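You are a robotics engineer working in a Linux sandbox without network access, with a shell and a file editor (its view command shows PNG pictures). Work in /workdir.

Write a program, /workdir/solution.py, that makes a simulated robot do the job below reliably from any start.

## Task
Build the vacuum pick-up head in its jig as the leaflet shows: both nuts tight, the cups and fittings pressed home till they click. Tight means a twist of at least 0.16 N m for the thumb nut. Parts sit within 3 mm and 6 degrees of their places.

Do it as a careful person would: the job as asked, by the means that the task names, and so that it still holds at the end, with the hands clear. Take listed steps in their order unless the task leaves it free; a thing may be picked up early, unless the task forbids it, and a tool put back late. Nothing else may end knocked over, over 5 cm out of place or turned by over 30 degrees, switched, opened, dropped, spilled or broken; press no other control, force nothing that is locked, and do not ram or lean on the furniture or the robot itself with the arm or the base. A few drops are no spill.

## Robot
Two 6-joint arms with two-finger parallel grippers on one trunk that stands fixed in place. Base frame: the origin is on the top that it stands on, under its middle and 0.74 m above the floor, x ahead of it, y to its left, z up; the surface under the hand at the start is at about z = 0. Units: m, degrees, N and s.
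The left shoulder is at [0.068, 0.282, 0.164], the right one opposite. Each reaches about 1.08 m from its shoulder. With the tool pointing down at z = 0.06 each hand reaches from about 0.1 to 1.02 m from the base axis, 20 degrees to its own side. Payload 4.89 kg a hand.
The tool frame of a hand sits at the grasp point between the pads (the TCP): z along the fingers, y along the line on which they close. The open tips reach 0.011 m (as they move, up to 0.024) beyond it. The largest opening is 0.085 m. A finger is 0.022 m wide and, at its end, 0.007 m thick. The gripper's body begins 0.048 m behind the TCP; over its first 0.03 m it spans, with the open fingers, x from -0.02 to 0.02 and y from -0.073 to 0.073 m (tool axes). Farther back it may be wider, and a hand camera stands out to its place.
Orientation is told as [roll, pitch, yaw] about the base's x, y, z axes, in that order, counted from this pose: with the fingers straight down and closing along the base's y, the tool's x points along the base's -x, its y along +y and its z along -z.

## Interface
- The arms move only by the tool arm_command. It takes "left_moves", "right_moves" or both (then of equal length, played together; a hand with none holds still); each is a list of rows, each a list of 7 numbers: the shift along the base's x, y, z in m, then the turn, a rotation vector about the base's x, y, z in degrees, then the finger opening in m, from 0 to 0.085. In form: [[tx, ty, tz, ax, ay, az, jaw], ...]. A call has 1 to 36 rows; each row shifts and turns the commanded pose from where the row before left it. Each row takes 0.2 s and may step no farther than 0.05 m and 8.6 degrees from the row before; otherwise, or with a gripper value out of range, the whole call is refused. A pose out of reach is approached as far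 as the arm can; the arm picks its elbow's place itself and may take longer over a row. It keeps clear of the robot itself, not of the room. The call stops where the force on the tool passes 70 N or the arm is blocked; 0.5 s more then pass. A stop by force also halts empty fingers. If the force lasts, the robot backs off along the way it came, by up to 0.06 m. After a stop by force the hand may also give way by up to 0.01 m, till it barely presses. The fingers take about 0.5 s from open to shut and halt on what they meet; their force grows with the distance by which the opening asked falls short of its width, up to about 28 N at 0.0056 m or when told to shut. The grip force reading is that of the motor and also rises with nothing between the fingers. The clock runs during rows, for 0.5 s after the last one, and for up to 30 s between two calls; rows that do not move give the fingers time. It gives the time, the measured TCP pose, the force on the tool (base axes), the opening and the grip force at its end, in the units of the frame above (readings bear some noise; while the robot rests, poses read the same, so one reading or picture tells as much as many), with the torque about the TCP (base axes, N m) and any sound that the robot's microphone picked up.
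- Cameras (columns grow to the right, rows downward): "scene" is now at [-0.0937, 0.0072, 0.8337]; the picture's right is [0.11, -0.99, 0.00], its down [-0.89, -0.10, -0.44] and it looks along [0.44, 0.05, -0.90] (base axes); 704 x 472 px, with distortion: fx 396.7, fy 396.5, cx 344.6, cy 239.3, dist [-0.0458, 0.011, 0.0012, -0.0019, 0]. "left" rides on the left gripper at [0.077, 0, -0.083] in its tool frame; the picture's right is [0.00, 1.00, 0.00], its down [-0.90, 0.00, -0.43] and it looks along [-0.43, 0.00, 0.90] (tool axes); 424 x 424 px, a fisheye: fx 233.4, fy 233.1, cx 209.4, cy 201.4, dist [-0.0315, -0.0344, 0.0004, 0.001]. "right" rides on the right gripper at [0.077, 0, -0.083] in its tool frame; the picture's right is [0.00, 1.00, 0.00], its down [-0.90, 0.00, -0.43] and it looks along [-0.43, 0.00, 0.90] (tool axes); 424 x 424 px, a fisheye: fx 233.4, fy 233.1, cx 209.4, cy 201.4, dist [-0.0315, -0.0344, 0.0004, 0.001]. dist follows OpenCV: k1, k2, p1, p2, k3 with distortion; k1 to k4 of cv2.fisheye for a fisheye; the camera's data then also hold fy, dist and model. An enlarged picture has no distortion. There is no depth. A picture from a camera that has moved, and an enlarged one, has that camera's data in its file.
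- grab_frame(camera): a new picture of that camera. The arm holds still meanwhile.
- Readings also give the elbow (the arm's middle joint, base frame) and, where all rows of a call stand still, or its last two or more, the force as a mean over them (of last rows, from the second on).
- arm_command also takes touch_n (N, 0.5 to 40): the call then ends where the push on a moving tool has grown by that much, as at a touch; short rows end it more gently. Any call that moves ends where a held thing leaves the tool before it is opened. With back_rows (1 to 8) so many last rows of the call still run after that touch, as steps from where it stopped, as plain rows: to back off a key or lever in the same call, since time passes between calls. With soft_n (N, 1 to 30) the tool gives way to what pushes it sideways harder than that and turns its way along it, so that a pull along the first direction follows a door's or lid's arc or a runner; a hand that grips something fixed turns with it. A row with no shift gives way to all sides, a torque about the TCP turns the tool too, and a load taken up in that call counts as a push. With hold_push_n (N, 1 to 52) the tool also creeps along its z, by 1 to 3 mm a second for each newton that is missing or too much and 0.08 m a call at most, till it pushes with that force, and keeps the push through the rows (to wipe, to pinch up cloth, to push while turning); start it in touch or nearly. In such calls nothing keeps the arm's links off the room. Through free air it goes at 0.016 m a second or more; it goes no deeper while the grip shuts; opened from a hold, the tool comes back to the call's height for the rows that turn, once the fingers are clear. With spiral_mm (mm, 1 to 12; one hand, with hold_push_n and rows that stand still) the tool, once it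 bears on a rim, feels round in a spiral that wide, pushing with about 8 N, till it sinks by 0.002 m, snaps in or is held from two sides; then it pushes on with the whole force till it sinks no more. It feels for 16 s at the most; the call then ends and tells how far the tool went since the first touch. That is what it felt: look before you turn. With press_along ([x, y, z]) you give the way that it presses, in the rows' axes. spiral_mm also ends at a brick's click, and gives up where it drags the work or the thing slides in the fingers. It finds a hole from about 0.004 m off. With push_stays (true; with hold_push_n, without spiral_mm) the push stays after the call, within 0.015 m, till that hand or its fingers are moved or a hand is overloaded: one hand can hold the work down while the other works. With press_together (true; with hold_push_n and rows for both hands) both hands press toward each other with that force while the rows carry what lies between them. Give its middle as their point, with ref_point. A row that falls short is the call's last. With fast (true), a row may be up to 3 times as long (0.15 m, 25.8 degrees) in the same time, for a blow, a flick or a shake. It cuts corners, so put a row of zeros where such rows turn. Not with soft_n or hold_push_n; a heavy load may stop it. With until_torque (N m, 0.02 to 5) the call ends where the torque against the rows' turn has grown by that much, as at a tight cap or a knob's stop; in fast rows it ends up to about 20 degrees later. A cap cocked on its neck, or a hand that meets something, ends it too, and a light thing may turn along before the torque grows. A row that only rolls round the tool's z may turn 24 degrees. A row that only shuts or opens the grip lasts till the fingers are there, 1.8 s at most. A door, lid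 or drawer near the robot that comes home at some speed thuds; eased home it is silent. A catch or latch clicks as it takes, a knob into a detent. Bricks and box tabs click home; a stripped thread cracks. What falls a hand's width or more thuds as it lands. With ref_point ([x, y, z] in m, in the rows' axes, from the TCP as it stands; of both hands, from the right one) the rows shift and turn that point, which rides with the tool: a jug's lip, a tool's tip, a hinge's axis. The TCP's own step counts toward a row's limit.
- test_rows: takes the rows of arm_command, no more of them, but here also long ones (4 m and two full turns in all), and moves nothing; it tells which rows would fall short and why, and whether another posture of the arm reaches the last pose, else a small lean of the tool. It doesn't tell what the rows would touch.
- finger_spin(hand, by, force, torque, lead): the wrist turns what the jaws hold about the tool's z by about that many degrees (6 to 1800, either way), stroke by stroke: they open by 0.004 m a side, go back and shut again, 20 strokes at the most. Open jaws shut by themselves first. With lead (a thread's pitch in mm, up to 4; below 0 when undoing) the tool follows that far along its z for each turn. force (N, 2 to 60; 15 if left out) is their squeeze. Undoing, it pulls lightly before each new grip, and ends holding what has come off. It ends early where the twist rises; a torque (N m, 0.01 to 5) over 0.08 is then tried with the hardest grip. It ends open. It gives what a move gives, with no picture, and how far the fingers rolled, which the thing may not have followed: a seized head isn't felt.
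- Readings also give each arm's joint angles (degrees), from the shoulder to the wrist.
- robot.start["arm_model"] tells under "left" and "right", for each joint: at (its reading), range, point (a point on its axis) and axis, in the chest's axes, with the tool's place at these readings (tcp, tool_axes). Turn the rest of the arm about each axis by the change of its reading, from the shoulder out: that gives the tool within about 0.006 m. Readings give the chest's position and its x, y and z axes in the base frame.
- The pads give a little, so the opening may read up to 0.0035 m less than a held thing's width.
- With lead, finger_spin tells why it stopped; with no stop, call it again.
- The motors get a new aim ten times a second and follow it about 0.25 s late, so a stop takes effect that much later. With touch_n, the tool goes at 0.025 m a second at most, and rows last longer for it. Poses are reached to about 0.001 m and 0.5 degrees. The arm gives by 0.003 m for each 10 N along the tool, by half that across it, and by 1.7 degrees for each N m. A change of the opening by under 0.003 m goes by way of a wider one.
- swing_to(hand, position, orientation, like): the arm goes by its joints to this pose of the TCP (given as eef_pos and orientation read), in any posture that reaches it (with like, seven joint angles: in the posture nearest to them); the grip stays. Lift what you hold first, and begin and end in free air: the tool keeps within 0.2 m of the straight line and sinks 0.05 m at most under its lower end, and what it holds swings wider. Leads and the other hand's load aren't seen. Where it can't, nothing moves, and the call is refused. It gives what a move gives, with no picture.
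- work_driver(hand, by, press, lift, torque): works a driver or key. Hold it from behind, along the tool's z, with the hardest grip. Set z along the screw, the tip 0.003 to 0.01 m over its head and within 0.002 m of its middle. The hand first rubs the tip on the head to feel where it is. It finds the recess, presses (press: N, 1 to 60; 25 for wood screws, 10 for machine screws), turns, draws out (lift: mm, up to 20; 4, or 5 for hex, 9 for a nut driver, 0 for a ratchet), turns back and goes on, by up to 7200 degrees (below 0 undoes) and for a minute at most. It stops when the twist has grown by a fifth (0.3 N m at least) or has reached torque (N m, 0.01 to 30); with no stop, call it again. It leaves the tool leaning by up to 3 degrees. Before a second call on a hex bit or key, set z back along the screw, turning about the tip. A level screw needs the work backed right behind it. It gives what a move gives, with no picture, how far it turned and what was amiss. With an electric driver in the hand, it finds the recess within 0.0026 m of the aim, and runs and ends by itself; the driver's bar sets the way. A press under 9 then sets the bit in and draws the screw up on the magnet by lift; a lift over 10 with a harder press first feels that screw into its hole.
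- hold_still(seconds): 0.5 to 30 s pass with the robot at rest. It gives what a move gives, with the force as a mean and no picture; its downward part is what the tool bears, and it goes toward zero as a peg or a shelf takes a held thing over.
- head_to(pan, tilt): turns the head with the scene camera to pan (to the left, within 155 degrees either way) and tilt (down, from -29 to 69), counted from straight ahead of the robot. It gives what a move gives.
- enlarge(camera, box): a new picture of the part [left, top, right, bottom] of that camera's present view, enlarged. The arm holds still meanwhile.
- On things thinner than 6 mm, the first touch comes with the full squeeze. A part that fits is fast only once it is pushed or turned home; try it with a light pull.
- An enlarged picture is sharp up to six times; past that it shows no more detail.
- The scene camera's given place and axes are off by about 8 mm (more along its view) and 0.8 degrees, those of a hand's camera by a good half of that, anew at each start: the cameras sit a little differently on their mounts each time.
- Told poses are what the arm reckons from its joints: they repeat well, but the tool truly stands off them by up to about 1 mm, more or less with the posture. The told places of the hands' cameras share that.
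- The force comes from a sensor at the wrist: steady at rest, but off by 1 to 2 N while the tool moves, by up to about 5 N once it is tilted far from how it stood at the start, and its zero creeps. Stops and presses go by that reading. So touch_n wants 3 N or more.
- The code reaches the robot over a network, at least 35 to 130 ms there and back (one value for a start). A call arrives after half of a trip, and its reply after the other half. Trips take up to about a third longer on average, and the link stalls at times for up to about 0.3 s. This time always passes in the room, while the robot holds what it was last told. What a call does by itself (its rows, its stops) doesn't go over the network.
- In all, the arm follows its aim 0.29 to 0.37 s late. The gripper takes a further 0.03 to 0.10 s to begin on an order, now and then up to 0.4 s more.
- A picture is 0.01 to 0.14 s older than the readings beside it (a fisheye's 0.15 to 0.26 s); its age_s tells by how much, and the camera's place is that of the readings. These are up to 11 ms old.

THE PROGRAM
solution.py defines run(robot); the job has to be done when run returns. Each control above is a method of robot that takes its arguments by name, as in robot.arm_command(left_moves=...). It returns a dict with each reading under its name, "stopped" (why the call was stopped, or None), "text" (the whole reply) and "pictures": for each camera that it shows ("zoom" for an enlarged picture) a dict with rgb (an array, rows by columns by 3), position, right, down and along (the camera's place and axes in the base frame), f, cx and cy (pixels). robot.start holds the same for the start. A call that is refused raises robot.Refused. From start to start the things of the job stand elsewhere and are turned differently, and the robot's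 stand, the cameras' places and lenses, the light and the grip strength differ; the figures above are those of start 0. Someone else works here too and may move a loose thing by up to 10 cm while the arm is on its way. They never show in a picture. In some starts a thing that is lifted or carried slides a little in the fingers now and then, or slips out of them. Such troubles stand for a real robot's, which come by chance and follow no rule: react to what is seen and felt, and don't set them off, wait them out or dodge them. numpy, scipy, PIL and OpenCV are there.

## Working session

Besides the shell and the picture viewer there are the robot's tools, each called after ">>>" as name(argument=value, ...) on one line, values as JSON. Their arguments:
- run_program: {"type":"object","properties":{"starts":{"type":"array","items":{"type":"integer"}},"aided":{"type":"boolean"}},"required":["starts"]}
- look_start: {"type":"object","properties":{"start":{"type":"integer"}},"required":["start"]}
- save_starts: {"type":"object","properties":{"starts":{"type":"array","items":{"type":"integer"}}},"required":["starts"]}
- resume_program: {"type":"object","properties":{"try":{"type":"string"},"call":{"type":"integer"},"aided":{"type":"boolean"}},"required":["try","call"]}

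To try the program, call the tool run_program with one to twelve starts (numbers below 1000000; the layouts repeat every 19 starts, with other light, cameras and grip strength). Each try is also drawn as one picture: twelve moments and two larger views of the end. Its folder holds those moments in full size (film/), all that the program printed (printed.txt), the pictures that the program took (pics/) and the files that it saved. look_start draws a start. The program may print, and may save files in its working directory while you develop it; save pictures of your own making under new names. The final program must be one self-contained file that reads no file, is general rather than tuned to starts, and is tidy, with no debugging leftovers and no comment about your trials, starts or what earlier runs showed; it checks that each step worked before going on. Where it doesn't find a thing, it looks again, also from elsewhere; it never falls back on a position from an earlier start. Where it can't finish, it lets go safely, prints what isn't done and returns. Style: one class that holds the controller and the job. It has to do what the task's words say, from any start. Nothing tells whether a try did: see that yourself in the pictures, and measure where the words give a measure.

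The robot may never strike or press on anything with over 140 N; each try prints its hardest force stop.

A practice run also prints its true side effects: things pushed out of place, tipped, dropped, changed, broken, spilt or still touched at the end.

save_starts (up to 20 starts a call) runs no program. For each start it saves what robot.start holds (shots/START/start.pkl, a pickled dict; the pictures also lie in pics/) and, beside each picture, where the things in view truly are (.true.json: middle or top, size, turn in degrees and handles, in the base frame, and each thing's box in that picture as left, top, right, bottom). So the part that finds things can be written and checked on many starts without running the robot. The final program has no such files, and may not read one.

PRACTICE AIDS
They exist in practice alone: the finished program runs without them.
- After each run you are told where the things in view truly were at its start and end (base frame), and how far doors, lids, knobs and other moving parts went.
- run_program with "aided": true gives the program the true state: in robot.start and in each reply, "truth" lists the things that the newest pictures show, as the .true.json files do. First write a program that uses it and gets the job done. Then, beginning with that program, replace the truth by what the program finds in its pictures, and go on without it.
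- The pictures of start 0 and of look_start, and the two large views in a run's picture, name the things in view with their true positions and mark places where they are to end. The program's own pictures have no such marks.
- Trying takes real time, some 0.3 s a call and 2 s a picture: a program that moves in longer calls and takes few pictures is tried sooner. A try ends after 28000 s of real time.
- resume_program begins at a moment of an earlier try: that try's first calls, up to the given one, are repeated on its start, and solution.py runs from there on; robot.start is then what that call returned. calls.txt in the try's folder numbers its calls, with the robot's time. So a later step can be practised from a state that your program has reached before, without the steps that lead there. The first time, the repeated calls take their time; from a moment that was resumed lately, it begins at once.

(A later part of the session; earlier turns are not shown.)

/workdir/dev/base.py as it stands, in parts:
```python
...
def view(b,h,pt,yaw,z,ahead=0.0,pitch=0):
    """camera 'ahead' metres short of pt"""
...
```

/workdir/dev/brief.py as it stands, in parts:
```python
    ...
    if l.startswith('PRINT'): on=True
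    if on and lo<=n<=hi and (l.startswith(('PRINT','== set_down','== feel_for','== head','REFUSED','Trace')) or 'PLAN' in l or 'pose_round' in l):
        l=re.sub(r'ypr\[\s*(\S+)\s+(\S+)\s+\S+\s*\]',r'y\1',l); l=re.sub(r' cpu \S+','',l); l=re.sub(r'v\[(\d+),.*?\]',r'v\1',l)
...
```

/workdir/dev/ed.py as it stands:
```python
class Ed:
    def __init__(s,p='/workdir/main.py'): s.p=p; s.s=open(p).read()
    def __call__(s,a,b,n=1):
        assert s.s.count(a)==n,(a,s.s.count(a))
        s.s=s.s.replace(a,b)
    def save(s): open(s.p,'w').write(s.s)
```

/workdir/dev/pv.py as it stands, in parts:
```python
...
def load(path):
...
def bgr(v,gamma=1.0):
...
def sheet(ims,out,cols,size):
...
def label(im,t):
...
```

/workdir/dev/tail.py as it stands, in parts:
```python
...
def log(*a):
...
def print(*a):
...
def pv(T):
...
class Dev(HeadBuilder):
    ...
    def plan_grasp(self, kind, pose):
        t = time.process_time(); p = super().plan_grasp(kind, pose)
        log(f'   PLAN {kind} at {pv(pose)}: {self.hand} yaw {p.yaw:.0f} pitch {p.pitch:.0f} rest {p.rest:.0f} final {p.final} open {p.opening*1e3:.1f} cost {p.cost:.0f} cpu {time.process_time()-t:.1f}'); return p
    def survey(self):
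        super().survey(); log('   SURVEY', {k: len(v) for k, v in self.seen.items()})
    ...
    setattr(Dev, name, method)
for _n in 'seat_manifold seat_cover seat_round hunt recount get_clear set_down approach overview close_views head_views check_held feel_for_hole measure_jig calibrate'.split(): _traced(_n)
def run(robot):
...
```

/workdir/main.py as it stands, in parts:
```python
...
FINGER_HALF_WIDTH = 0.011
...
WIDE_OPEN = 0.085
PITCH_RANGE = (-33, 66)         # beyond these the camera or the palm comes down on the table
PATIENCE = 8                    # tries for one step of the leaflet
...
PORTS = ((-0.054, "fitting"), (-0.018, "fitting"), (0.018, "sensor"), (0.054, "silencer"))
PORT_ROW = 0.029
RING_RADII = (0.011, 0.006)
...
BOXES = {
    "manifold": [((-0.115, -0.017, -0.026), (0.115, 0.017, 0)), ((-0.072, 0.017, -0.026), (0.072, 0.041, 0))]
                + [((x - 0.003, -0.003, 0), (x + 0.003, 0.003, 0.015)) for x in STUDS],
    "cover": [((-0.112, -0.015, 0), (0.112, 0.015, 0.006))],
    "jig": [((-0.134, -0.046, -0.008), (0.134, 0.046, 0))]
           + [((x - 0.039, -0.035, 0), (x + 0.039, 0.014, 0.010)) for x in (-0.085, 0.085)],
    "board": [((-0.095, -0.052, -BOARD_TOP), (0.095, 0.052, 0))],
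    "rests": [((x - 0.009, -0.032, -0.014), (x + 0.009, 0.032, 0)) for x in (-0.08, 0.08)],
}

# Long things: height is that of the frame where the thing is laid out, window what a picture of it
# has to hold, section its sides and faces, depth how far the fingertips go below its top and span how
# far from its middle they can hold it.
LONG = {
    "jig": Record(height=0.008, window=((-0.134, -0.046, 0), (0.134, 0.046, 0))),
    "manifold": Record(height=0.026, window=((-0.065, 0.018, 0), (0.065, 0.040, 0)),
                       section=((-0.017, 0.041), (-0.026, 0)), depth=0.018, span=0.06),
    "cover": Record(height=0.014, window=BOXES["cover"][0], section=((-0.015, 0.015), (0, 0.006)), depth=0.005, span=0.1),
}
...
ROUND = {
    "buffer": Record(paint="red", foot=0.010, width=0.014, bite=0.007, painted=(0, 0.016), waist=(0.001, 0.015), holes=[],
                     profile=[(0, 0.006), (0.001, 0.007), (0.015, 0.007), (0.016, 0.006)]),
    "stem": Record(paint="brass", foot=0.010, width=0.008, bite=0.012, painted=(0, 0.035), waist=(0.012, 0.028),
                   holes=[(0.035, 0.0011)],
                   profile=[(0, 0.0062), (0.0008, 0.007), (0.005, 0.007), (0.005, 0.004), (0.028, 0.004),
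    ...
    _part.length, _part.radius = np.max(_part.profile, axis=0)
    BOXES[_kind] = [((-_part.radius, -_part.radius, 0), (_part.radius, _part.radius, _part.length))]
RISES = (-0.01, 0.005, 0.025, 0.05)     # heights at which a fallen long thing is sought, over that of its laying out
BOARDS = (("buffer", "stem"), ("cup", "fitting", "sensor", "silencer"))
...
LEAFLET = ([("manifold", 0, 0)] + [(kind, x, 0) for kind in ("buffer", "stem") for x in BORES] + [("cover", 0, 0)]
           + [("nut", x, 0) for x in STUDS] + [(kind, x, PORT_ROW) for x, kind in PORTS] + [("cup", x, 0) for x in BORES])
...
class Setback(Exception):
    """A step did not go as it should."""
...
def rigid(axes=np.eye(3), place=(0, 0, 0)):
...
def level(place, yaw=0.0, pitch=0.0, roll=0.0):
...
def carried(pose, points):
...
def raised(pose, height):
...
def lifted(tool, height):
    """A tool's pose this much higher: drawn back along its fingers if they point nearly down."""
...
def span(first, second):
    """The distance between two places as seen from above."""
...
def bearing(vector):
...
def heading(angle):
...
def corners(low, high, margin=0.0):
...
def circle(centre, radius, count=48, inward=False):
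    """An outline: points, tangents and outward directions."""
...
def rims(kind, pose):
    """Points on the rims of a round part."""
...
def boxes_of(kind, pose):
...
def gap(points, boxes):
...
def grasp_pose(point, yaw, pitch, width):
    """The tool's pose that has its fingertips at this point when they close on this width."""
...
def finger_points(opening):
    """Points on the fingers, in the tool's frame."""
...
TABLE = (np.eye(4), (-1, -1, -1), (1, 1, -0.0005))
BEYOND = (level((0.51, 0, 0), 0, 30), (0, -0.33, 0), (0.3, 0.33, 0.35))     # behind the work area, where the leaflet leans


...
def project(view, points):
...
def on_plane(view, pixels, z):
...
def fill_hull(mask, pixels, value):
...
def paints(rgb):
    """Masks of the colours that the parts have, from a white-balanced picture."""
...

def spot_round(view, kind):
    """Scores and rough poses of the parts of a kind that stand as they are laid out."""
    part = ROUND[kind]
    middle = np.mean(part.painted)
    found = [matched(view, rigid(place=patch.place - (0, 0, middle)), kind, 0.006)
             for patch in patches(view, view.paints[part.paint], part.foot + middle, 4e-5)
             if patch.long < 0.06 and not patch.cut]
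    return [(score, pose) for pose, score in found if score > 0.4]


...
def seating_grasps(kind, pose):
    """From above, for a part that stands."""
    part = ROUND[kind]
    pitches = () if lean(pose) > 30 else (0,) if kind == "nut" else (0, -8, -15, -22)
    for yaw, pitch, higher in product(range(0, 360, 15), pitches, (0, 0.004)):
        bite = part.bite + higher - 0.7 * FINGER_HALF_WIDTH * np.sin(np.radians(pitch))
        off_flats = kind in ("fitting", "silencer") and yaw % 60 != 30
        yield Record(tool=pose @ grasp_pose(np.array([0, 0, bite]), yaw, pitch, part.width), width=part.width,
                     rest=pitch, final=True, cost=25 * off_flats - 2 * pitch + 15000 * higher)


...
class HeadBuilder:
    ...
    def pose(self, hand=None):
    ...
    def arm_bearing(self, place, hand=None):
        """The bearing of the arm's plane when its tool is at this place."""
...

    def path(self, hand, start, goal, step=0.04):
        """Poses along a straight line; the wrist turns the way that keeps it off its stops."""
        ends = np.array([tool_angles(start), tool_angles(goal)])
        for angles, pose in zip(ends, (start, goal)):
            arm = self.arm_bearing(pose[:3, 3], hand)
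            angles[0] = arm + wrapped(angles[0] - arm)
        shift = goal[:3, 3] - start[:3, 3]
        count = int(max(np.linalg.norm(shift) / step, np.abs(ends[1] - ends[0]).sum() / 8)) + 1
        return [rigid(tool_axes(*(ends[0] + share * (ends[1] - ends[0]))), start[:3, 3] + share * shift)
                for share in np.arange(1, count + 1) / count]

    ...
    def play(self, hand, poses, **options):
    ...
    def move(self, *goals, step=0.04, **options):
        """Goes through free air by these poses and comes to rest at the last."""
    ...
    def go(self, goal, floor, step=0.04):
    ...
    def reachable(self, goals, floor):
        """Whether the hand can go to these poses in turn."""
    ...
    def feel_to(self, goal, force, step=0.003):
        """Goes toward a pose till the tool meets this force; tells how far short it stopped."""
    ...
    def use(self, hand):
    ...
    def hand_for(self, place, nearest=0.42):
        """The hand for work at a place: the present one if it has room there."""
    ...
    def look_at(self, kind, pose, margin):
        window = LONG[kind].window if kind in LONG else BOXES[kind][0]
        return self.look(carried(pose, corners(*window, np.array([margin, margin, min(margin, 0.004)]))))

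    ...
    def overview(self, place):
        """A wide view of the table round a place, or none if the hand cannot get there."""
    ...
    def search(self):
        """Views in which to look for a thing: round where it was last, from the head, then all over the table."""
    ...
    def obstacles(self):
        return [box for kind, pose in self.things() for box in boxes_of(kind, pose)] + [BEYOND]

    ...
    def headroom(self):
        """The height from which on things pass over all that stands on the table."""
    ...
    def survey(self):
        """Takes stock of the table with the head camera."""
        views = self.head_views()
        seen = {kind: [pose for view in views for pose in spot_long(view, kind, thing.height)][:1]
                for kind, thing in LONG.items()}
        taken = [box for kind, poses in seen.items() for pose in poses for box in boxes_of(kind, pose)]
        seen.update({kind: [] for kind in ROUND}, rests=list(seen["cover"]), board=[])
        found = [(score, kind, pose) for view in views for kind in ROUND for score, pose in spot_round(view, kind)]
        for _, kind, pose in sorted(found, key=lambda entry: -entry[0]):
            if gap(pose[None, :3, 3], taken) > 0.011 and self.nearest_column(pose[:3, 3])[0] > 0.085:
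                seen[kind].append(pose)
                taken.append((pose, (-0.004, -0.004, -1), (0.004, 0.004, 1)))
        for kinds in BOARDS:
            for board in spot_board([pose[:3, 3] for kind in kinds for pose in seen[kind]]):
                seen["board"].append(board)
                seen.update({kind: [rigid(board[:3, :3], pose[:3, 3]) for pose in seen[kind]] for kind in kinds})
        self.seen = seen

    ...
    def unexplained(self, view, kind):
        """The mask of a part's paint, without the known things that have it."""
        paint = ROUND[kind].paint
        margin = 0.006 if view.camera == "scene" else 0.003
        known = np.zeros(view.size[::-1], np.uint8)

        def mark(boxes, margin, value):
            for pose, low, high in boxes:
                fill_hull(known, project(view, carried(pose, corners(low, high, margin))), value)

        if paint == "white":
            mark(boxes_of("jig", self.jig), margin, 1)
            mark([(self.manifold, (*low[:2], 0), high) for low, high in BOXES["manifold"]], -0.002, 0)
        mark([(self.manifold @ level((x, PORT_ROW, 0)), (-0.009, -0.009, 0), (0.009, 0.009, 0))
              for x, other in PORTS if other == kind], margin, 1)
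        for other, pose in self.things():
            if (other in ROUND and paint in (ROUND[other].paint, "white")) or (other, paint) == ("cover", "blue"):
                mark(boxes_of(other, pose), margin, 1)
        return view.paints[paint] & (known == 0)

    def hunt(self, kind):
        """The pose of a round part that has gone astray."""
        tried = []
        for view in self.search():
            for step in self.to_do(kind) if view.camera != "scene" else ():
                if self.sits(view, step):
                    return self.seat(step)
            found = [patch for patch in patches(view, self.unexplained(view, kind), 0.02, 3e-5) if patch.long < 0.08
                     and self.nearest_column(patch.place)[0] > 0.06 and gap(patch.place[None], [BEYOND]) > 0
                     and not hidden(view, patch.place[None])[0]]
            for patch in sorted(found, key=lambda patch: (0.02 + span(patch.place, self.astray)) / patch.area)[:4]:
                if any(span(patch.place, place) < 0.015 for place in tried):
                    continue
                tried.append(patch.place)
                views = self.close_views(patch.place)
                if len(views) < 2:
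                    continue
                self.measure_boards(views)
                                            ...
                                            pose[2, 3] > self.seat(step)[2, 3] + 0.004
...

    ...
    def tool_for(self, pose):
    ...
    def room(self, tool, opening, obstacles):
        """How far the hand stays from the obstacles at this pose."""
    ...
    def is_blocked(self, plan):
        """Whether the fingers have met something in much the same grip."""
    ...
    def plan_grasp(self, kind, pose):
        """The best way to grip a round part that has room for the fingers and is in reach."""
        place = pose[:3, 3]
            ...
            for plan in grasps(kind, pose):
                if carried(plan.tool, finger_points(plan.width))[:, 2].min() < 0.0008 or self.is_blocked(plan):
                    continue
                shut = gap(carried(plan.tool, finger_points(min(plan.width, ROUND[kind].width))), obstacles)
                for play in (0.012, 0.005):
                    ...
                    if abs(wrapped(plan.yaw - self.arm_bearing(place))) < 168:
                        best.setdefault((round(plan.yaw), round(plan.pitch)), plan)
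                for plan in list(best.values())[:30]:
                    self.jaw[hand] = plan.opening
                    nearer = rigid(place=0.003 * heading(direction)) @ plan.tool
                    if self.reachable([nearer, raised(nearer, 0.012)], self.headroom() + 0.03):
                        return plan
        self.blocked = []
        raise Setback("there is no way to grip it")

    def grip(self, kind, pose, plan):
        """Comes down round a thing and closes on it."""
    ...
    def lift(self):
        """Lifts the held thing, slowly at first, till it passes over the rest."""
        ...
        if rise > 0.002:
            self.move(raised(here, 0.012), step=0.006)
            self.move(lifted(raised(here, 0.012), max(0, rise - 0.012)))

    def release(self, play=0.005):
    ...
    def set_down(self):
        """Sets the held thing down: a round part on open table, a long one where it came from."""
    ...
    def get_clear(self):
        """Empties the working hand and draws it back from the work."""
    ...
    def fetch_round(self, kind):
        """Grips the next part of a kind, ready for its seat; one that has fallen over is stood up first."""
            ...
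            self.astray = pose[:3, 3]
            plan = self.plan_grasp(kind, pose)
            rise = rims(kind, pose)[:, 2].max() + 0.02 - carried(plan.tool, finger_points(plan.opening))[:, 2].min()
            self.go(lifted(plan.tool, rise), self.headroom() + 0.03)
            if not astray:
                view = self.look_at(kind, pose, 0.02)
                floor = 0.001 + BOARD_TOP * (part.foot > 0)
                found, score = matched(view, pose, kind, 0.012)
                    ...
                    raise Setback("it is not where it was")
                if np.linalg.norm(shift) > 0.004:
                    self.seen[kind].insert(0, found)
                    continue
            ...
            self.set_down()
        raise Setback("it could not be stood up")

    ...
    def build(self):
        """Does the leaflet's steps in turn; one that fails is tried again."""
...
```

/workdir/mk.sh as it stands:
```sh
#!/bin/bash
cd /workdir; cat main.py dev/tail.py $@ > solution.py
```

View /tmp/m.png

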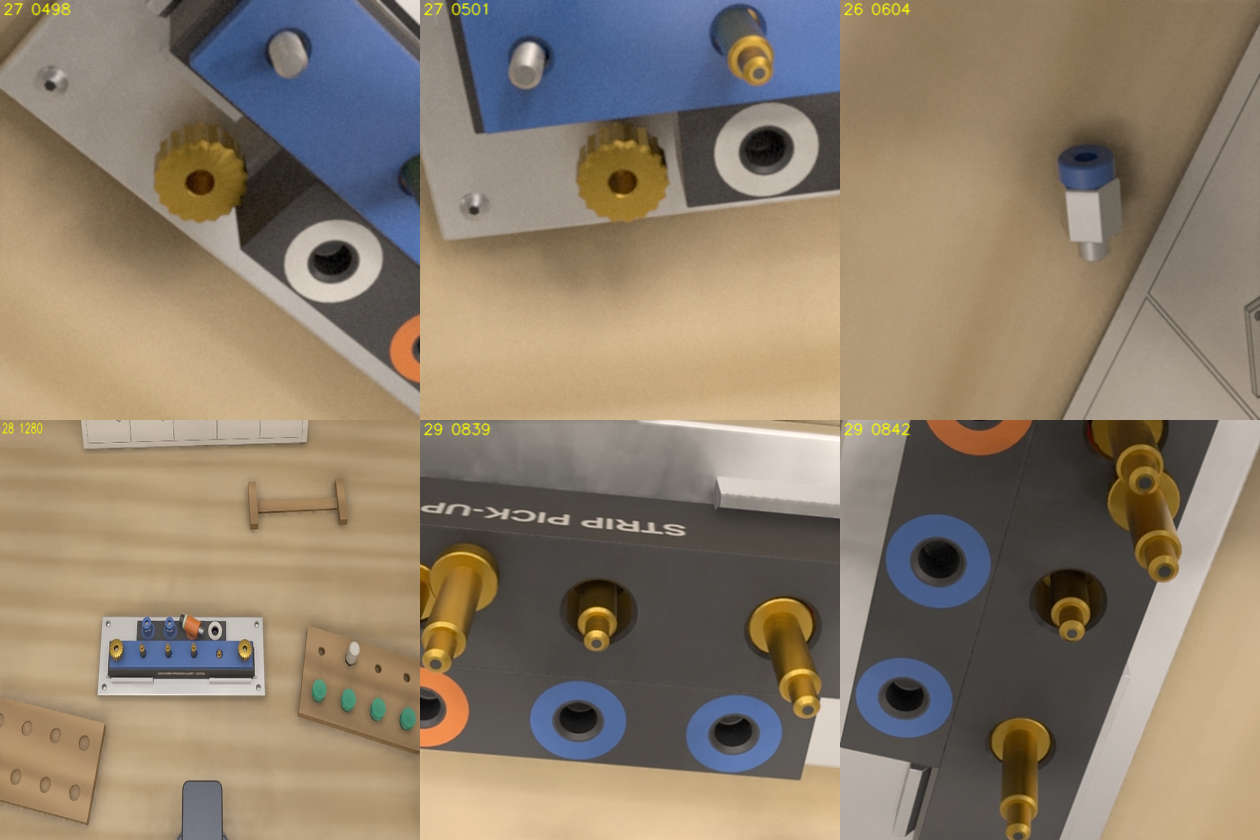

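```bash
cd /workdir; grep -E -A4 "^#76[23] " runs/020_start30/log.txt | cut -c1-250 | head -8; grep -E -A4 "^#81[34] " runs/020_start30/log.txt | cut -c1-250 | head -6;  python3 - <<'E'
import sys; sys.path.insert(0,'/workdir/dev')
from pv import *
import glob,json
def near(run,n):
    fs=sorted(glob.glob(f'/workdir/runs/{run}/v*.pkl')); return min(fs,key=lambda f:abs(int(f[-8:-4])-n))
ims=[]
for run,n in (('020_start30',752),('020_start30',755),('020_start26',598),('020_start26',9),('020_start27',9),('020_start25',9)):
    f=near(run,n); ims.append(label(bgr(load(f),0.7),run[-2:]+' '+f[-8:-4]))
sheet(ims,'/tmp/m.png',3,420)
b=pickle.load(open(sorted(glob.glob('/workdir/runs/020_start30/s*.pkl'))[-1],'rb')); print(b['seen']['rests'][0].round(3))
E
```

```text
#762 test every row is in reach
   PLAN silencer at [403.2 -196.1 8.4] ypr[  54.1   88.9 -180. ]: left yaw 54 pitch -33 rest 58 final False open 27.6 cost -55 cpu 0.5
#763 t1543.7 arm_ l n19 j28  -> [388.3, -218.4, 62.0] [-0.2, -32.8, 54.3] F[-0.2, -1.4, 0.5] M[0.12, -0.07, 0.03] w27.6 g0.1 
#764 t1545.0 arm_ l n3 j28  -> [388.3, -217.1, 58.9] [-0.2, -32.8, 54.3] F[-0.3, -1.9, 0.4] M[0.19, -0.09, 0.04] w27.6 g0.0 
#765 t1548.2 arm_ l n11 j28 {'touch_n': 6} -> [387.3, -217.4, 30.4] [0.1, -33.3, 54.1] F[-0.7, -1.7, 1.6] M[0.18, -0.07, 0.05] w27.2 g0.0 stopped in row 11 (left hand): TOUCH
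KEYS {'stopped in row 11 (left hand)': "the force on the tool changed by as much as was asked; the commanded pose now lies on the row's line, as far along as the tool got"}
PRINT silencer: the fingers met something on their way down
#813 test every row is in reach
   PLAN silencer at [403.0 -196.0 8.8] ypr[ 54.3  88.1 180. ]: left yaw 54 pitch -33 rest 59 final False open 27.6 cost -45 cpu 0.4
#814 t1637.2 arm_ l n19 j28  -> [378.7, -229.2, 62.7] [0.1, -33.3, 54.3] F[0.0, -1.8, 0.2] M[0.19, -0.05, 0.07] w27.2 g0.1 
#815 t1638.5 arm_ l n3 j28  -> [378.4, -230.3, 59.3] [-0.2, -32.9, 54.5] F[-0.1, -1.9, 0.3] M[0.22, -0.06, 0.07] w27.2 g0.0 
#816 t1641.4 arm_ l n11 j28 {'touch_n': 6} -> [379.4, -228.6, 28.0] [-0.2, -32.9, 54.5] F[-0.4, -2.2, 0.5] M[0.27, -0.08, 0.08] w27.2 g0.1 
#817 t1642.7 arm_ l n1 j0  -> [379.4, -228.7, 28.1] [0.1, -33.3, 54.3] F[0.1, -2.3, 0.8] M[0.23, -0.08, 0.06] w15.6 g19.2 
[[-0.252  0.968  0.     0.406]
 [-0.968 -0.252  0.    -0.225]
 [ 0.     0.     1.     0.014]
 [ 0.     0.     0.     1.   ]]
```

View /tmp/m.png

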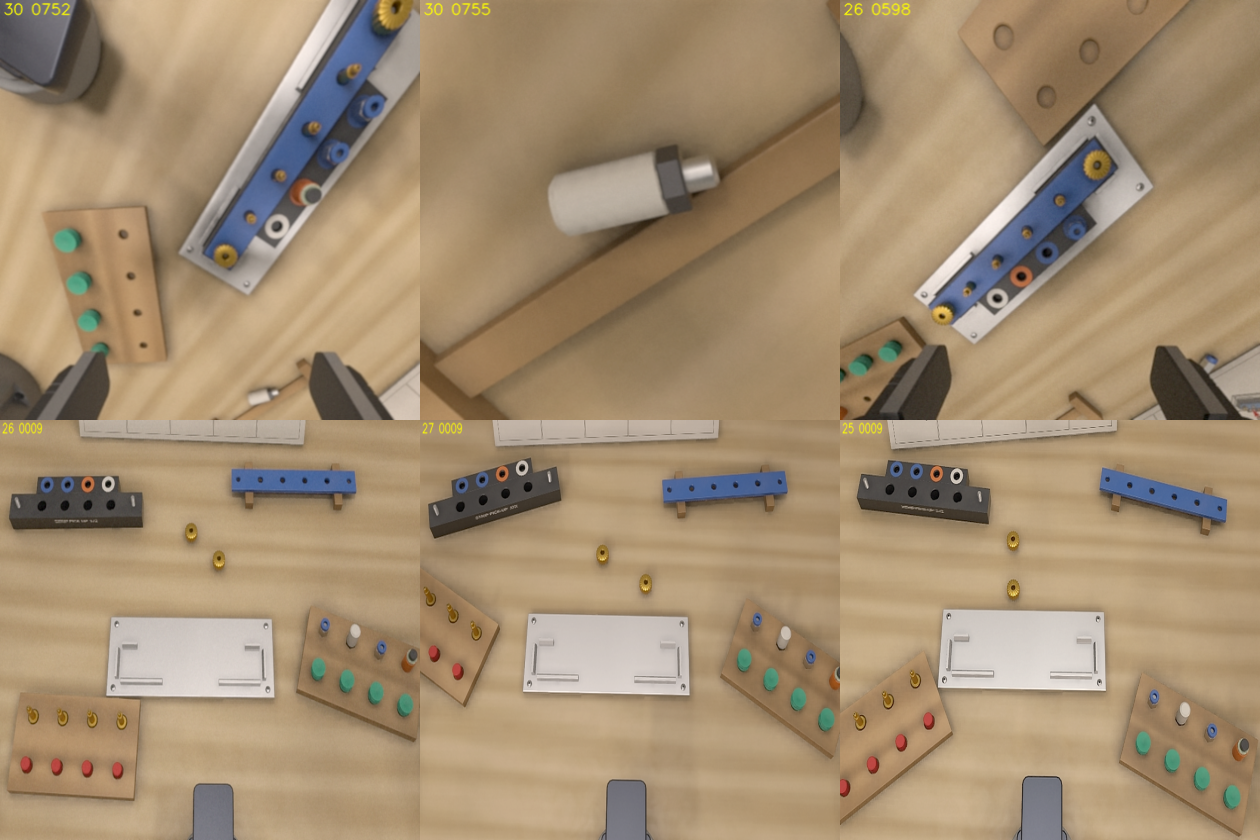

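```bash
cd /workdir; cat > dev/t_leaf.py <<'E'
import sys; sys.path.insert(0,'/workdir/dev')
from pv import *
import glob
def leaf(view):
    mask=view.paints['white'].astype(np.uint8)
    mask=cv2.morphologyEx(mask,cv2.MORPH_CLOSE,np.ones((5,5),np.uint8))
    cs=[on_plane(view,c[:,0],0) for c in cv2.findContours(mask,cv2.RETR_EXTERNAL,cv2.CHAIN_APPROX_NONE)[0]]
    cs=[c for c in cs if c[:,0].min()>0.46]
    if not cs: return None
    rim=max(cs,key=len); mid=rim.mean(0)
    yaw=max(np.arange(-15,15.1,0.5),key=lambda y:((rim-mid)@heading(y)).min())
    d=((rim-mid)@heading(yaw)).min(); e=mid+d*heading(yaw)
    return np.round(e[:2]*1e3),yaw,np.round(np.ptp(rim,axis=0)[:2]*1e3),round(rim[:,0].min()*1e3)
for run in sorted(glob.glob('/workdir/runs/01[2369]_start*')+glob.glob('/workdir/runs/020_start*')):
    fs=sorted(glob.glob(run+'/v*.pkl'))
    if not fs: continue
    v=load(fs[0])
    if v.camera=='scene': print(run[14:],leaf(v))
for n in (601,604,607): print(n,leaf(load(f'/workdir/runs/020_start26/v{n:04d}.pkl')))
E
python3 dev/t_leaf.py; python3 - <<'E'
import pickle,glob,numpy as np
b=pickle.load(open(sorted(glob.glob('/workdir/runs/020_start26/s*.pkl'))[-1],'rb')); print(b['scene_mount'][:3,3])
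E
```

```text
012_start1 (array([556., -66.]), np.float64(-2.0), array([ 11., 350.]), 552)
012_start2 (array([512.,   5.]), np.float64(3.5), array([ 63., 436.]), 501)
012_start3 (array([506.,  22.]), np.float64(4.0), array([ 70., 436.]), 495)
012_start4 (array([ 513., -147.]), np.float64(-0.5), array([ 53., 440.]), 511)
012_start5 (array([533.,  39.]), np.float64(-1.0), array([ 36., 437.]), 530)
012_start6 (array([552., 169.]), np.float64(4.5), array([ 20., 265.]), 543)
012_start7 (array([527.,  27.]), np.float64(-0.5), array([ 39., 434.]), 526)
012_start8 (array([521.,  43.]), np.float64(2.0), array([ 49., 437.]), 515)
013_start0 (array([522.,  58.]), np.float64(-0.5), array([ 44., 439.]), 521)
013_start10 (array([545.,  91.]), np.float64(-2.0), array([ 26., 430.]), 538)
013_start11 (array([508.,  20.]), np.float64(-0.5), array([ 59., 427.]), 507)
013_start12 (array([533.,  59.]), np.float64(-0.5), array([ 31., 432.]), 532)
013_start15 (array([521., -61.]), np.float64(2.5), array([ 49., 438.]), 514)
013_start3 (array([506.,  27.]), np.float64(4.0), array([ 68., 436.]), 495)
013_start5 (array([533.,  39.]), np.float64(-1.0), array([ 36., 437.]), 530)
013_start8 (array([521.,  43.]), np.float64(2.0), array([ 49., 437.]), 516)
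016_start19 (array([518.,  65.]), np.float64(0.0), array([ 48., 440.]), 518)
016_start20 (array([518., -26.]), np.float64(-1.5), array([ 50., 442.]), 513)
016_start21 (array([528., -11.]), np.float64(2.5), array([ 44., 438.]), 520)
016_start22 (array([498.,  24.]), np.float64(4.5), array([ 83., 445.]), 484)
016_start23 (array([ 513., -141.]), np.float64(-2.0), array([ 59., 445.]), 507)
016_start24 (array([532.,  25.]), np.float64(-1.5), array([ 37., 437.]), 529)
019_start19 (array([518.,  65.]), np.float64(0.0), array([ 45., 438.]), 518)
019_start20 (array([518., -26.]), np.float64(-1.5), array([ 52., 443.]), 514)
019_start21 (array([528., -11.]), np.float64(2.5), array([ 46., 440.]), 520)
019_start22 (array([497.,  34.]), np.float64(4.5), array([ 80., 443.]), 484)
019_start23 (array([ 514., -141.]), np.float64(-2.0), array([ 58., 445.]), 508)
019_start24 (array([532.,  25.]), np.float64(-1.5), array([ 34., 436.]), 529)
020_start25 (array([532.,  95.]), np.float64(4.0), array([ 47., 444.]), 519)
020_start26 (array([529.,  32.]), np.float64(-1.5), array([ 40., 437.]), 524)
020_start27 (array([528.,  47.]), np.float64(2.0), array([ 43., 438.]), 522)
020_start28 (array([522.,  31.]), np.float64(1.5), array([ 47., 438.]), 517)
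020_start29 (array([540.,  98.]), np.float64(-0.5), array([ 27., 434.]), 539)
020_start30 (array([523.,  35.]), np.float64(0.0), array([ 40., 437.]), 523)
601 (array([534.,  92.]), np.float64(-1.0), array([ 74., 137.]), 533)
604 (array([533.,  84.]), np.float64(-1.0), array([ 56., 131.]), 532)
607 (array([534., 130.]), np.float64(-0.5), array([ 74., 143.]), 534)
[0.00386553 0.00339806 0.        ]
```

View /workdir/runs/020_start26/film.png

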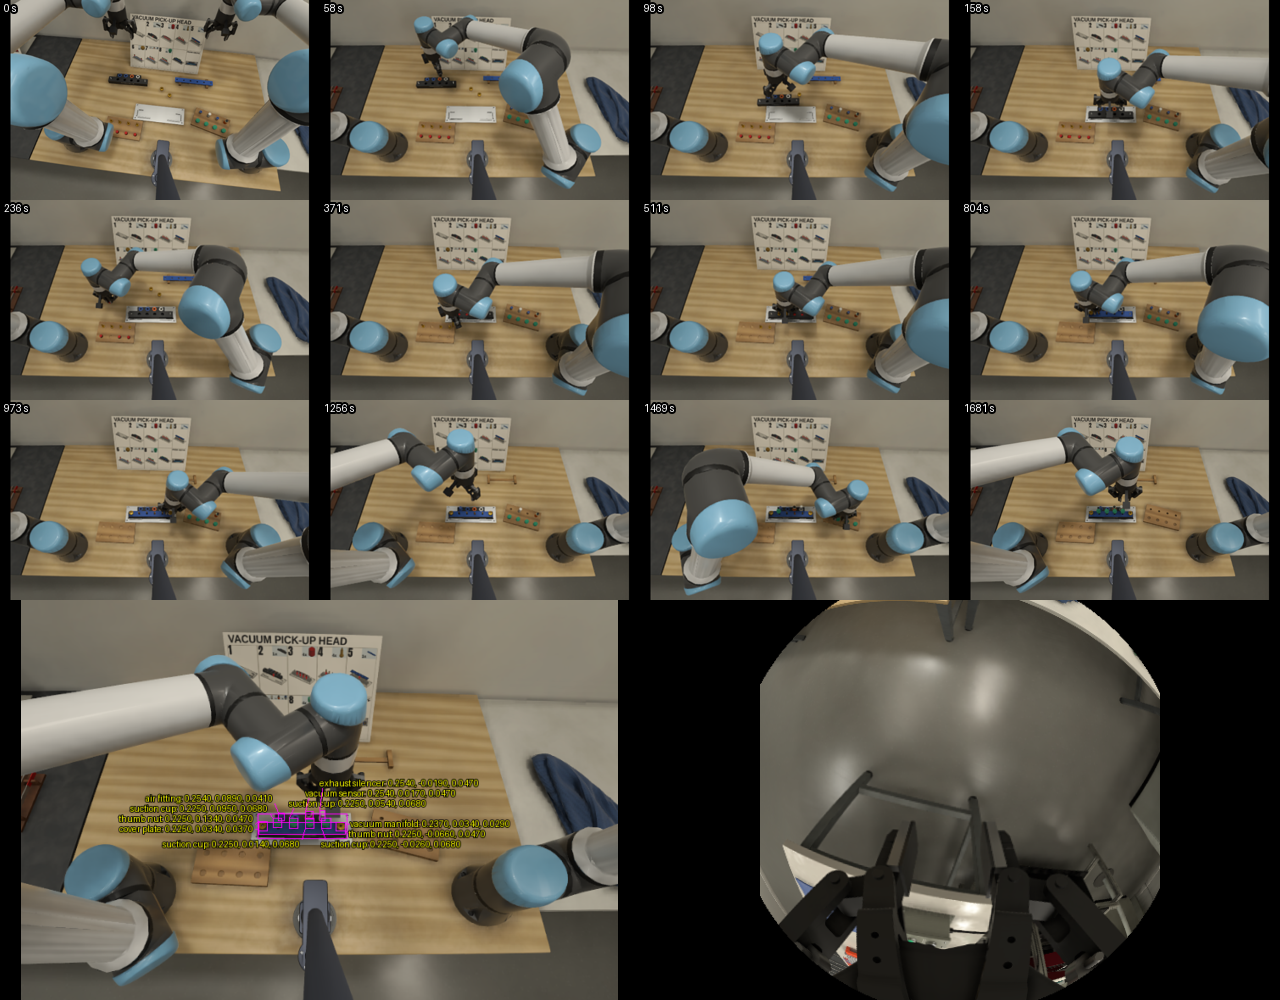

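```bash
cd /workdir; ls runs/020_start26/pics | head -8; python3 - <<'E'
import sys; sys.path.insert(0,'/workdir/dev')
from pv import *
import glob,json
for run in ('020_start26','020_start25','020_start28','019_start22'):
    f=sorted(glob.glob(f'/workdir/runs/{run}/pics/*_scene.png'))[1:]
    for g in f[:3]:
        j=json.load(open(g[:-3]+'json'))
        if abs(j['along'][1])<0.03: break
    im=cv2.imread(g); K=np.array([[j['f'],0,j['cx']],[0,j.get('fy',j['f']),j['cy']],[0,0,1]])
    im=cv2.undistort(im,K,np.array(j['dist']))
    v=Record(pose=rigid(np.array([j['right'],j['down'],j['along']]).T,j['position']),f=j['f'],centre=np.array([j['cx'],j['cy']]))
    out=cv2.resize(im[:220,180:540],None,fx=2,fy=2,interpolation=cv2.INTER_CUBIC)
    e={'020_start26':((0.529,0.032),-1.5),'020_start25':((0.532,0.095),4),'020_start28':((0.522,0.031),1.5),'019_start22':((0.497,0.03),4.5)}[run]
    for ln,col in ((10,(0,0,255)),(20,(0,255,0)),(30,(255,0,0))):
        P=carried(level((*e[0],0),e[1],ln),[(0,-.21,0),(0,-.21,.297),(0,.21,.297),(0,.21,0)])
        cv2.polylines(out,[np.int32((project(v,P)-(180,0))*2)],True,col,1)
    cv2.imwrite(f'/tmp/l_{run}.png',out)
cv2.imwrite('/tmp/m.png',np.vstack([np.hstack([cv2.imread(f'/tmp/l_{r}.png') for r in p]) for p in (('020_start26','020_start25'),('020_start28','019_start22'))]))
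E
```

```text
000_left.json
000_left.png
000_right.json
000_right.png
000_scene.json
000_scene.png
010_scene.json
010_scene.png
```

View /tmp/m.png

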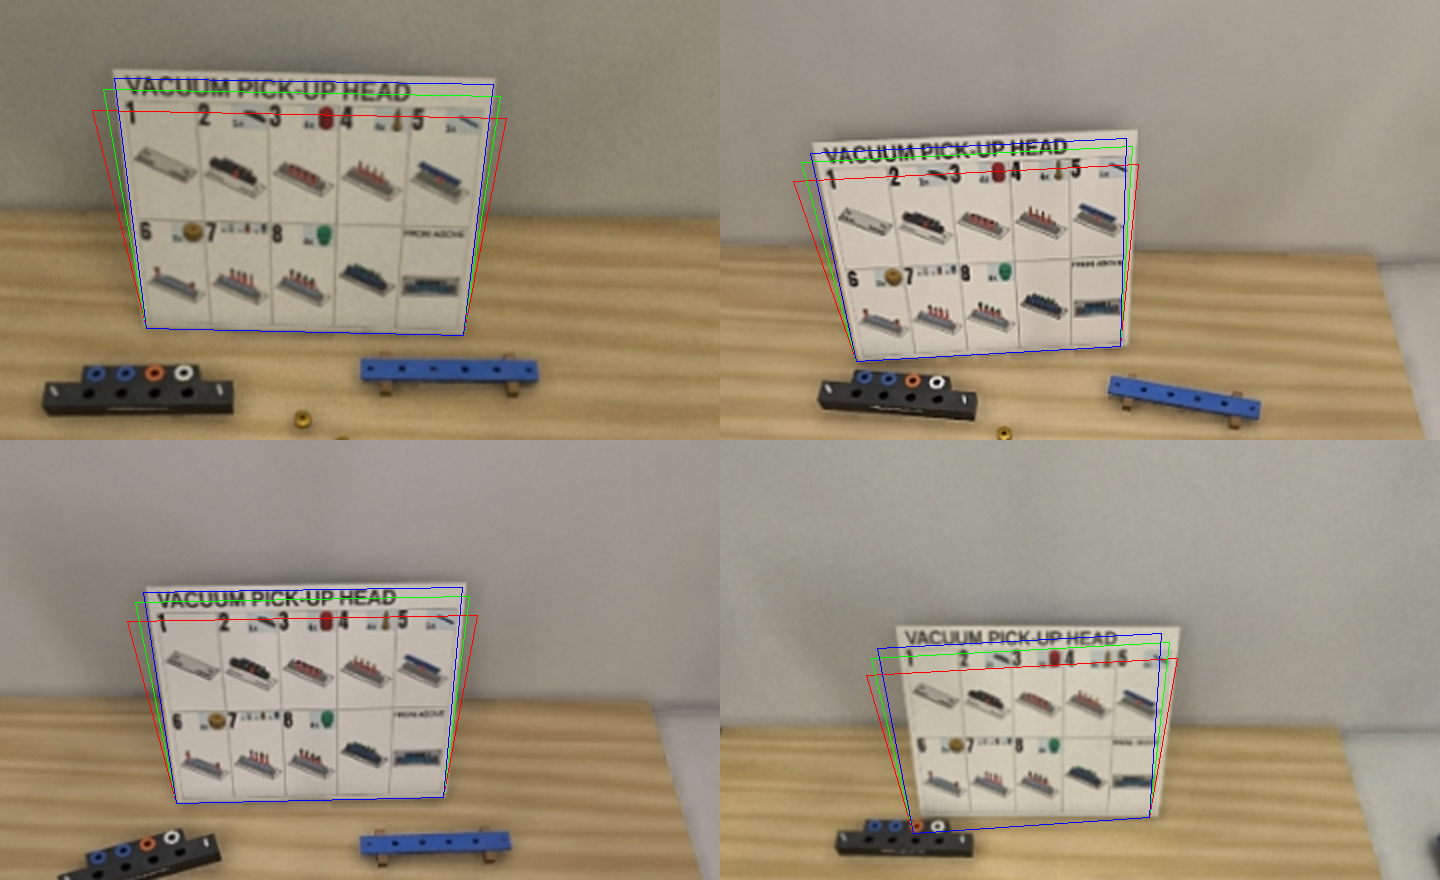

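```bash
cd /workdir; cat > /tmp/e1.py <<'E'
import sys; sys.path.insert(0,'/workdir/dev')
from ed import Ed
rep=Ed()
# constants
rep('''PITCH_RANGE = (-33, 66) ''','''BASE_RADIUS = 0.112             # the tool's point gets no closer than this to the foot of an arm
PITCH_RANGE = (-33, 66) ''')
rep('''    "rests": [((x - 0.009, -0.032, -0.014), (x + 0.009, 0.032, 0)) for x in (-0.08, 0.08)],
''','''    "rests": [((x - 0.009, -0.032, -0.014), (x + 0.009, 0.032, 0)) for x in (-0.08, 0.08)]
             + [((-0.08, -0.009, -0.014), (0.08, 0.009, -0.010))],
    "leaflet": [((0, -0.28, 0), (0.3, 0.28, 0.35))],
    "stem": [((-0.007, -0.007, 0), (0.007, 0.007, 0.005)), ((-0.004, -0.004, 0), (0.004, 0.004, 0.035))],
''')
rep('''    BOXES[_kind] = [((-_part.radius, -_part.radius, 0), (_part.radius, _part.radius, _part.length))]
''','''    _part.window = ((-_part.radius, -_part.radius, 0), (_part.radius, _part.radius, _part.length))
    BOXES.setdefault(_kind, [_part.window])
''')
rep('''BEYOND = (level((0.51, 0, 0), 0, 30), (0, -0.33, 0), (0.3, 0.33, 0.35))     # behind the work area, where the leaflet leans
''','')
rep('''        window = LONG[kind].window if kind in LONG else BOXES[kind][0]
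''','''        window = (LONG if kind in LONG else ROUND)[kind].window
''')
rep('''boxes_of(kind, pose)] + [BEYOND]''','''boxes_of(kind, pose)]''')
rep('''def spot_round(view, kind):''','''def spot_leaflet(view):
    """The pose of the leaflet that leans at the back of the table, from its lower edge."""
    mask = cv2.morphologyEx(view.paints["white"].astype(np.uint8), cv2.MORPH_CLOSE, np.ones((5, 5), np.uint8))
    for contour in cv2.findContours(mask, cv2.RETR_EXTERNAL, cv2.CHAIN_APPROX_NONE)[0]:
        rim = on_plane(view, contour[:, 0], 0)
        if rim[:, 0].min() > 0.45 and np.ptp(rim[:, 1]) > 0.15:
            yaw = min(np.arange(-10, 10, 0.5), key=lambda yaw: np.ptp(np.percentile(rim @ heading(yaw), (15, 35))))
            edge = np.percentile((rim - rim.mean(0)) @ heading(yaw), 25) - 0.003
            return [level(rim.mean(0) + edge * heading(yaw), yaw, LEAFLET_LEAN)]
    return []


def spot_round(view, kind):''')
rep('''WOOD = ''','''LEAFLET_LEAN = 30
WOOD = ''')
rep('''                for kind, thing in LONG.items()}
''','''                for kind, thing in LONG.items()}
        seen["leaflet"] = spot_leaflet(views[0])
''')
rep('''        tried = []
        for view in self.search():''','''        tried, leaflet = [], [box for pose in self.seen["leaflet"] for box in boxes_of("leaflet", pose)]
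        for view in self.search():''')
rep("gap(patch.place[None], [BEYOND]) > 0","gap(patch.place[None], leaflet) > 0")
# ring masks
rep('''        mark([(self.manifold @ level((x, PORT_ROW, 0)), (-0.009, -0.009, 0), (0.009, 0.009, 0))
              for x, other in PORTS if other == kind], margin, 1)
''','''        for x in (x for x, other in PORTS if ROUND[other].paint == paint):
            for radius, value in ((RING_RADII[0] + margin - 0.0018, 1), (max(0, RING_RADII[1] - margin + 0.002), 0)):
                fill_hull(known, project(view, carried(self.manifold, circle((x, PORT_ROW, 0), radius)[0])), value)
''')
# near an arm's base
rep('''    def path(self, hand, start, goal, step=0.04):''','''    def base_gap(self, place):
        """How much closer to an arm's foot the tool's point could be than this place."""
        return min(span(place, foot) for foot in self.foot.values()) - BASE_RADIUS

    def path(self, hand, start, goal, step=0.04):''')
rep('''    """From above, for a part that stands."""''','''    """From above, for a part that stands; where room is short, with the edges of the pads."""''')
rep('''    for yaw, pitch, higher in product(range(0, 360, 15), pitches, (0, 0.004)):
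        bite = part.bite + higher - 0.7 * FINGER_HALF_WIDTH * np.sin(np.radians(pitch))
        off_flats = kind in ("fitting", "silencer") and yaw % 60 != 30
        yield Record(tool=pose @ grasp_pose(np.array([0, 0, bite]), yaw, pitch, part.width), width=part.width,
                     rest=pitch, final=True, cost=25 * off_flats - 2 * pitch + 15000 * higher)
''','''    for yaw, pitch, higher, short in product(range(0, 360, 15), pitches, (0, 0.004), (0, 0.0075)):
        bite = part.bite + higher - 0.7 * FINGER_HALF_WIDTH * np.sin(np.radians(pitch))
        off_flats = kind in ("fitting", "silencer") and yaw % 60 != 30
        yield Record(tool=pose @ grasp_pose((0, 0, bite) - short * heading(yaw), yaw, pitch, part.width), width=part.width,
                     rest=pitch, final=kind != "nut" or not short,
                     cost=25 * off_flats - 2 * pitch + 15000 * higher + 10000 * short)
''')
rep('''                if carried(plan.tool, finger_points(plan.width))[:, 2].min() < 0.0008 or self.is_blocked(plan):
                    continue
''','''                plan.base_gap = min(self.base_gap(plan.tool[:3, 3]), 0.012)
                lowest = carried(plan.tool, finger_points(plan.width))[:, 2].min()
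                if plan.base_gap < 0 or lowest < 0.0008 or self.is_blocked(plan):
                    continue
''')
rep('''best.setdefault((round(plan.yaw), round(plan.pitch)), plan)''','''best.setdefault((round(plan.yaw), round(plan.pitch), plan.base_gap // 0.004), plan)''')
rep('''                    nearer = rigid(place=0.003 * heading(direction)) @ plan.tool
                    if self.reachable([nearer, raised(nearer, 0.012)], self.headroom() + 0.03):
                        return plan
        self.blocked = []
        raise Setback("there is no way to grip it")

    def grip(''','''                    nearer = rigid(place=0.0035 * heading(direction)) @ plan.tool
                    descent = [lifted(nearer, height) for height in np.linspace(0.03, 0, 7)]
                    if self.reachable(descent + [self.drawn_out(nearer)], self.headroom() + 0.03):
                        return plan
        self.blocked = []
        return None

    def drag(self, kind, pose):
        """Draws a round part out of a place where it cannot be gripped, with the closed fingertips on its top."""
        surface = rims(kind, pose)
        top = surface[surface[:, 2] > surface[:, 2].max() - 0.001].mean(0)
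        walls = [(place, low, high) for place, low, high in self.obstacles()
                 if carried(place, corners(low, high))[:, 2].max() > surface[:, 2].min() + 0.002]
        walls += [(rigid(place=foot), (-0.05, -0.05, 0), (0.05, 0.05, 0.2)) for foot in self.foot.values()]
        way = max(map(heading, range(0, 360, 15)),
                  key=lambda way: sum(gap(surface.mean(0) + [far * way], walls) for far in (0.005, 0.015, 0.03)))
        self.use(self.hand_for(top))
        self.jaw[self.hand] = 0
        for aside, pitch, turn in product((0, 0.004, 0.008), (0, -15), sorted(range(-150, 151, 15), key=abs)):
            tool = grasp_pose(top + aside * way, self.arm_bearing(top) + turn, pitch, 0)
            stroke = [rigid(place=far * way) @ tool for far in np.linspace(0, 0.03, 6)]
            if (min(self.room(pose, 0, walls) for pose in stroke) > 0.0015
                    and self.reachable([lifted(tool, 0.02), *stroke], self.headroom() + 0.03)):
                self.go(lifted(tool, 0.02), self.headroom() + 0.03)
                self.feel_to(lifted(tool, -0.003), 4)
                here = self.pose()
                self.play(self.hand, self.path(self.hand, here, rigid(place=0.03 * way) @ here, 0.002), hold_push_n=5)
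                self.astray = top + 0.03 * way
                return self.move(raised(self.pose(), 0.045), step=0.015)
        raise Setback("there is no way to grip it")

    def drawn_out(self, tool):
        """The tool's pose with its load out of the pocket: straight up, unless the base of an arm is in the way."""
        return (raised if self.base_gap(tool[:3, 3]) > 0.012 else lifted)(tool, 0.012)

    def grip(''')
rep('''that has room for the fingers and is in reach."""''','''that has room for the fingers and is in reach, or None."""''')
rep('''            self.move(raised(here, 0.012), step=0.006)
            self.move(lifted(raised(here, 0.012), max(0, rise - 0.012)))
''','''            self.move(self.drawn_out(here), step=0.006)
            self.move(lifted(self.drawn_out(here), max(0, rise - 0.012)))
''')
rep('''            plan = self.plan_grasp(kind, pose)
            rise =''','''            plan = self.plan_grasp(kind, pose)
            if plan is None:
                if astray:
                    self.drag(kind, pose)
                continue
            rise =''')
rep('''                if np.linalg.norm(shift) > 0.004:
''','''                if np.linalg.norm(shift) > (0.004 if self.base_gap(self.astray) > 0.02 else 0.001):
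''')
rep('''raise Setback("it could not be stood up")''','''raise Setback("it could not be brought into a good grip")''')
rep.save()
rep=Ed('/workdir/dev/tail.py')
rep('''p = super().plan_grasp(kind, pose)
''','''p = super().plan_grasp(kind, pose)
        if p is None: log(f'   PLAN {kind} at {pv(pose)}: NONE'); return p
''')
rep("cost {p.cost:.0f} cpu","cost {p.cost:.0f} gap {p.base_gap*1e3:.1f} cpu")
rep("'seat_manifold seat_cover","'drag seat_manifold seat_cover")
rep.save()
rep=Ed('/workdir/dev/brief.py'); rep("'== set_down',","'== set_down','== drag',"); rep.save()
E
python3 /tmp/e1.py; python3 - <<'E'
import sys; sys.path.insert(0,'/workdir/dev')
from pv import *
import glob
for run in sorted(glob.glob('/workdir/runs/012_start*')+glob.glob('/workdir/runs/016_start*')):
    v=load(sorted(glob.glob(run+'/v*.pkl'))[0])
    print(run[14:],[(np.round(p[:2,3]*1e3),round(bearing(p[:3,0]),1)) for p in spot_leaflet(v)])
E
```

```text
012_start1 [(array([554., -66.]), np.float64(-2.0))]
012_start2 [(array([510.,   5.]), np.float64(3.5))]
012_start3 [(array([523.,  25.]), np.float64(-0.5))]
012_start4 [(array([ 511., -147.]), np.float64(-1.0))]
012_start5 [(array([531.,  39.]), np.float64(-1.0))]
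012_start6 [(array([550., 168.]), np.float64(4.5))]
012_start7 [(array([525.,  27.]), np.float64(-0.5))]
012_start8 [(array([519.,  43.]), np.float64(2.0))]
016_start19 [(array([515.,  65.]), np.float64(0.0))]
016_start20 [(array([517., -26.]), np.float64(-1.5))]
016_start21 [(array([526., -11.]), np.float64(2.5))]
016_start22 [(array([514.,  27.]), np.float64(0.0))]
016_start23 [(array([ 512., -141.]), np.float64(-2.0))]
016_start24 [(array([530.,  25.]), np.float64(-1.5))]
```

```bash
cd /workdir; cat > /tmp/e2.py <<'E'
import sys; sys.path.insert(0,'/workdir/dev')
from ed import Ed
rep=Ed()
rep('''    for yaw, pitch, higher, short in product(range(0, 360, 15), pitches, (0, 0.004), (0, 0.0075)):
''','''    for yaw, pitch, higher, short in product(range(0, 360, 15), pitches, (0, 0.004), (0,) if kind == "nut" else (0, 0.0075)):
''')
rep('''                     rest=pitch, final=kind != "nut" or not short,
                     cost=25''','''                     rest=pitch, final=True, cost=25''')
rep.save()
E
python3 /tmp/e2.py; cat > dev/x8.py <<'E'


# ---- practice only: puts parts into awkward places to exercise the recovery
import os, re
START = int(re.search(r'start(\d+)', os.getcwd()).group(1))
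RNG = np.random.default_rng(START)
def only(*kinds):
    LEAFLET[:] = [s for s in LEAFLET if s[0] in kinds]
def regain(b, kind):
    for attempt in range(3):
        try:
            b.fetch_round(kind); b.lift(); log('PRINT regained', kind); return True
        except Setback as e:
            print(kind, e); b.get_clear()
    print('GAVE UP', kind)
    for v in b.overview(b.astray): log('   TRUTH', v.n, [(t['name'], t['centre'], t['yaw'], t['tilt']) for t in b.robot.truth if kind in t['name']])
    return False
def put(b, x, y, z, pitch=0):
    tool = b.tool_for(b.manifold @ level((x, y, z), 90) @ level((0, 0, 0), 0, pitch))
    b.go(raised(tool, 0.02), b.pose()[2, 3]); b.feel_to(tool, 4)
    print('PUT', b.held.kind, x, y, z, pitch)
    b.release(0.012)
def series(b, kind, places):
    if not regain(b, kind): return
    for place in places:
        put(b, *place)
        if not regain(b, kind): return
    b.set_down()
def experiment(b):
    whole = LEAFLET[:]
    if START in (28, 29):
        only('manifold', 'buffer'); return b.build()
    only('manifold', 'cover') if START != 33 else only('manifold', 'buffer', 'stem')
    if START == 33: LEAFLET[:] = [s for s in LEAFLET if s[1] in (0, -0.02)]
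    b.build(); LEAFLET[:] = whole
    u = lambda a: round(RNG.uniform(-a, a), 4)
    if START == 31:
        series(b, 'nut', [(0.086, 0.031, -0.002), (-0.086, 0.031, -0.002)])
        series(b, 'cup', [(0.087, 0.032, 0)])
    if START == 32:
        series(b, 'sensor', [(0.018 + u(0.004), 0.036, 0.006, -12), (0.004, 0.029, 0.004), (0.03, 0.027, 0.004)])
        series(b, 'silencer', [(0.04, 0.029, 0.004), (0.054, 0.037, 0.004, -12)])
    if START == 34:
        series(b, 'fitting', [(-0.036, 0.026, 0.004, -12), (-0.04, 0.0, 0.012), (-0.018, 0.037, 0.004, -15), (0.0, 0.022, 0.01, -15)])
    if START == 33:
        b.seen['stem'] = b.seen['stem'][:3]
        series(b, 'stem', [(-0.02 + 0.0135, -0.004, 0.003), (-0.02, 0.014, 0.003)])
E
./mk.sh dev/x8.py
```

```text
(no output)
```

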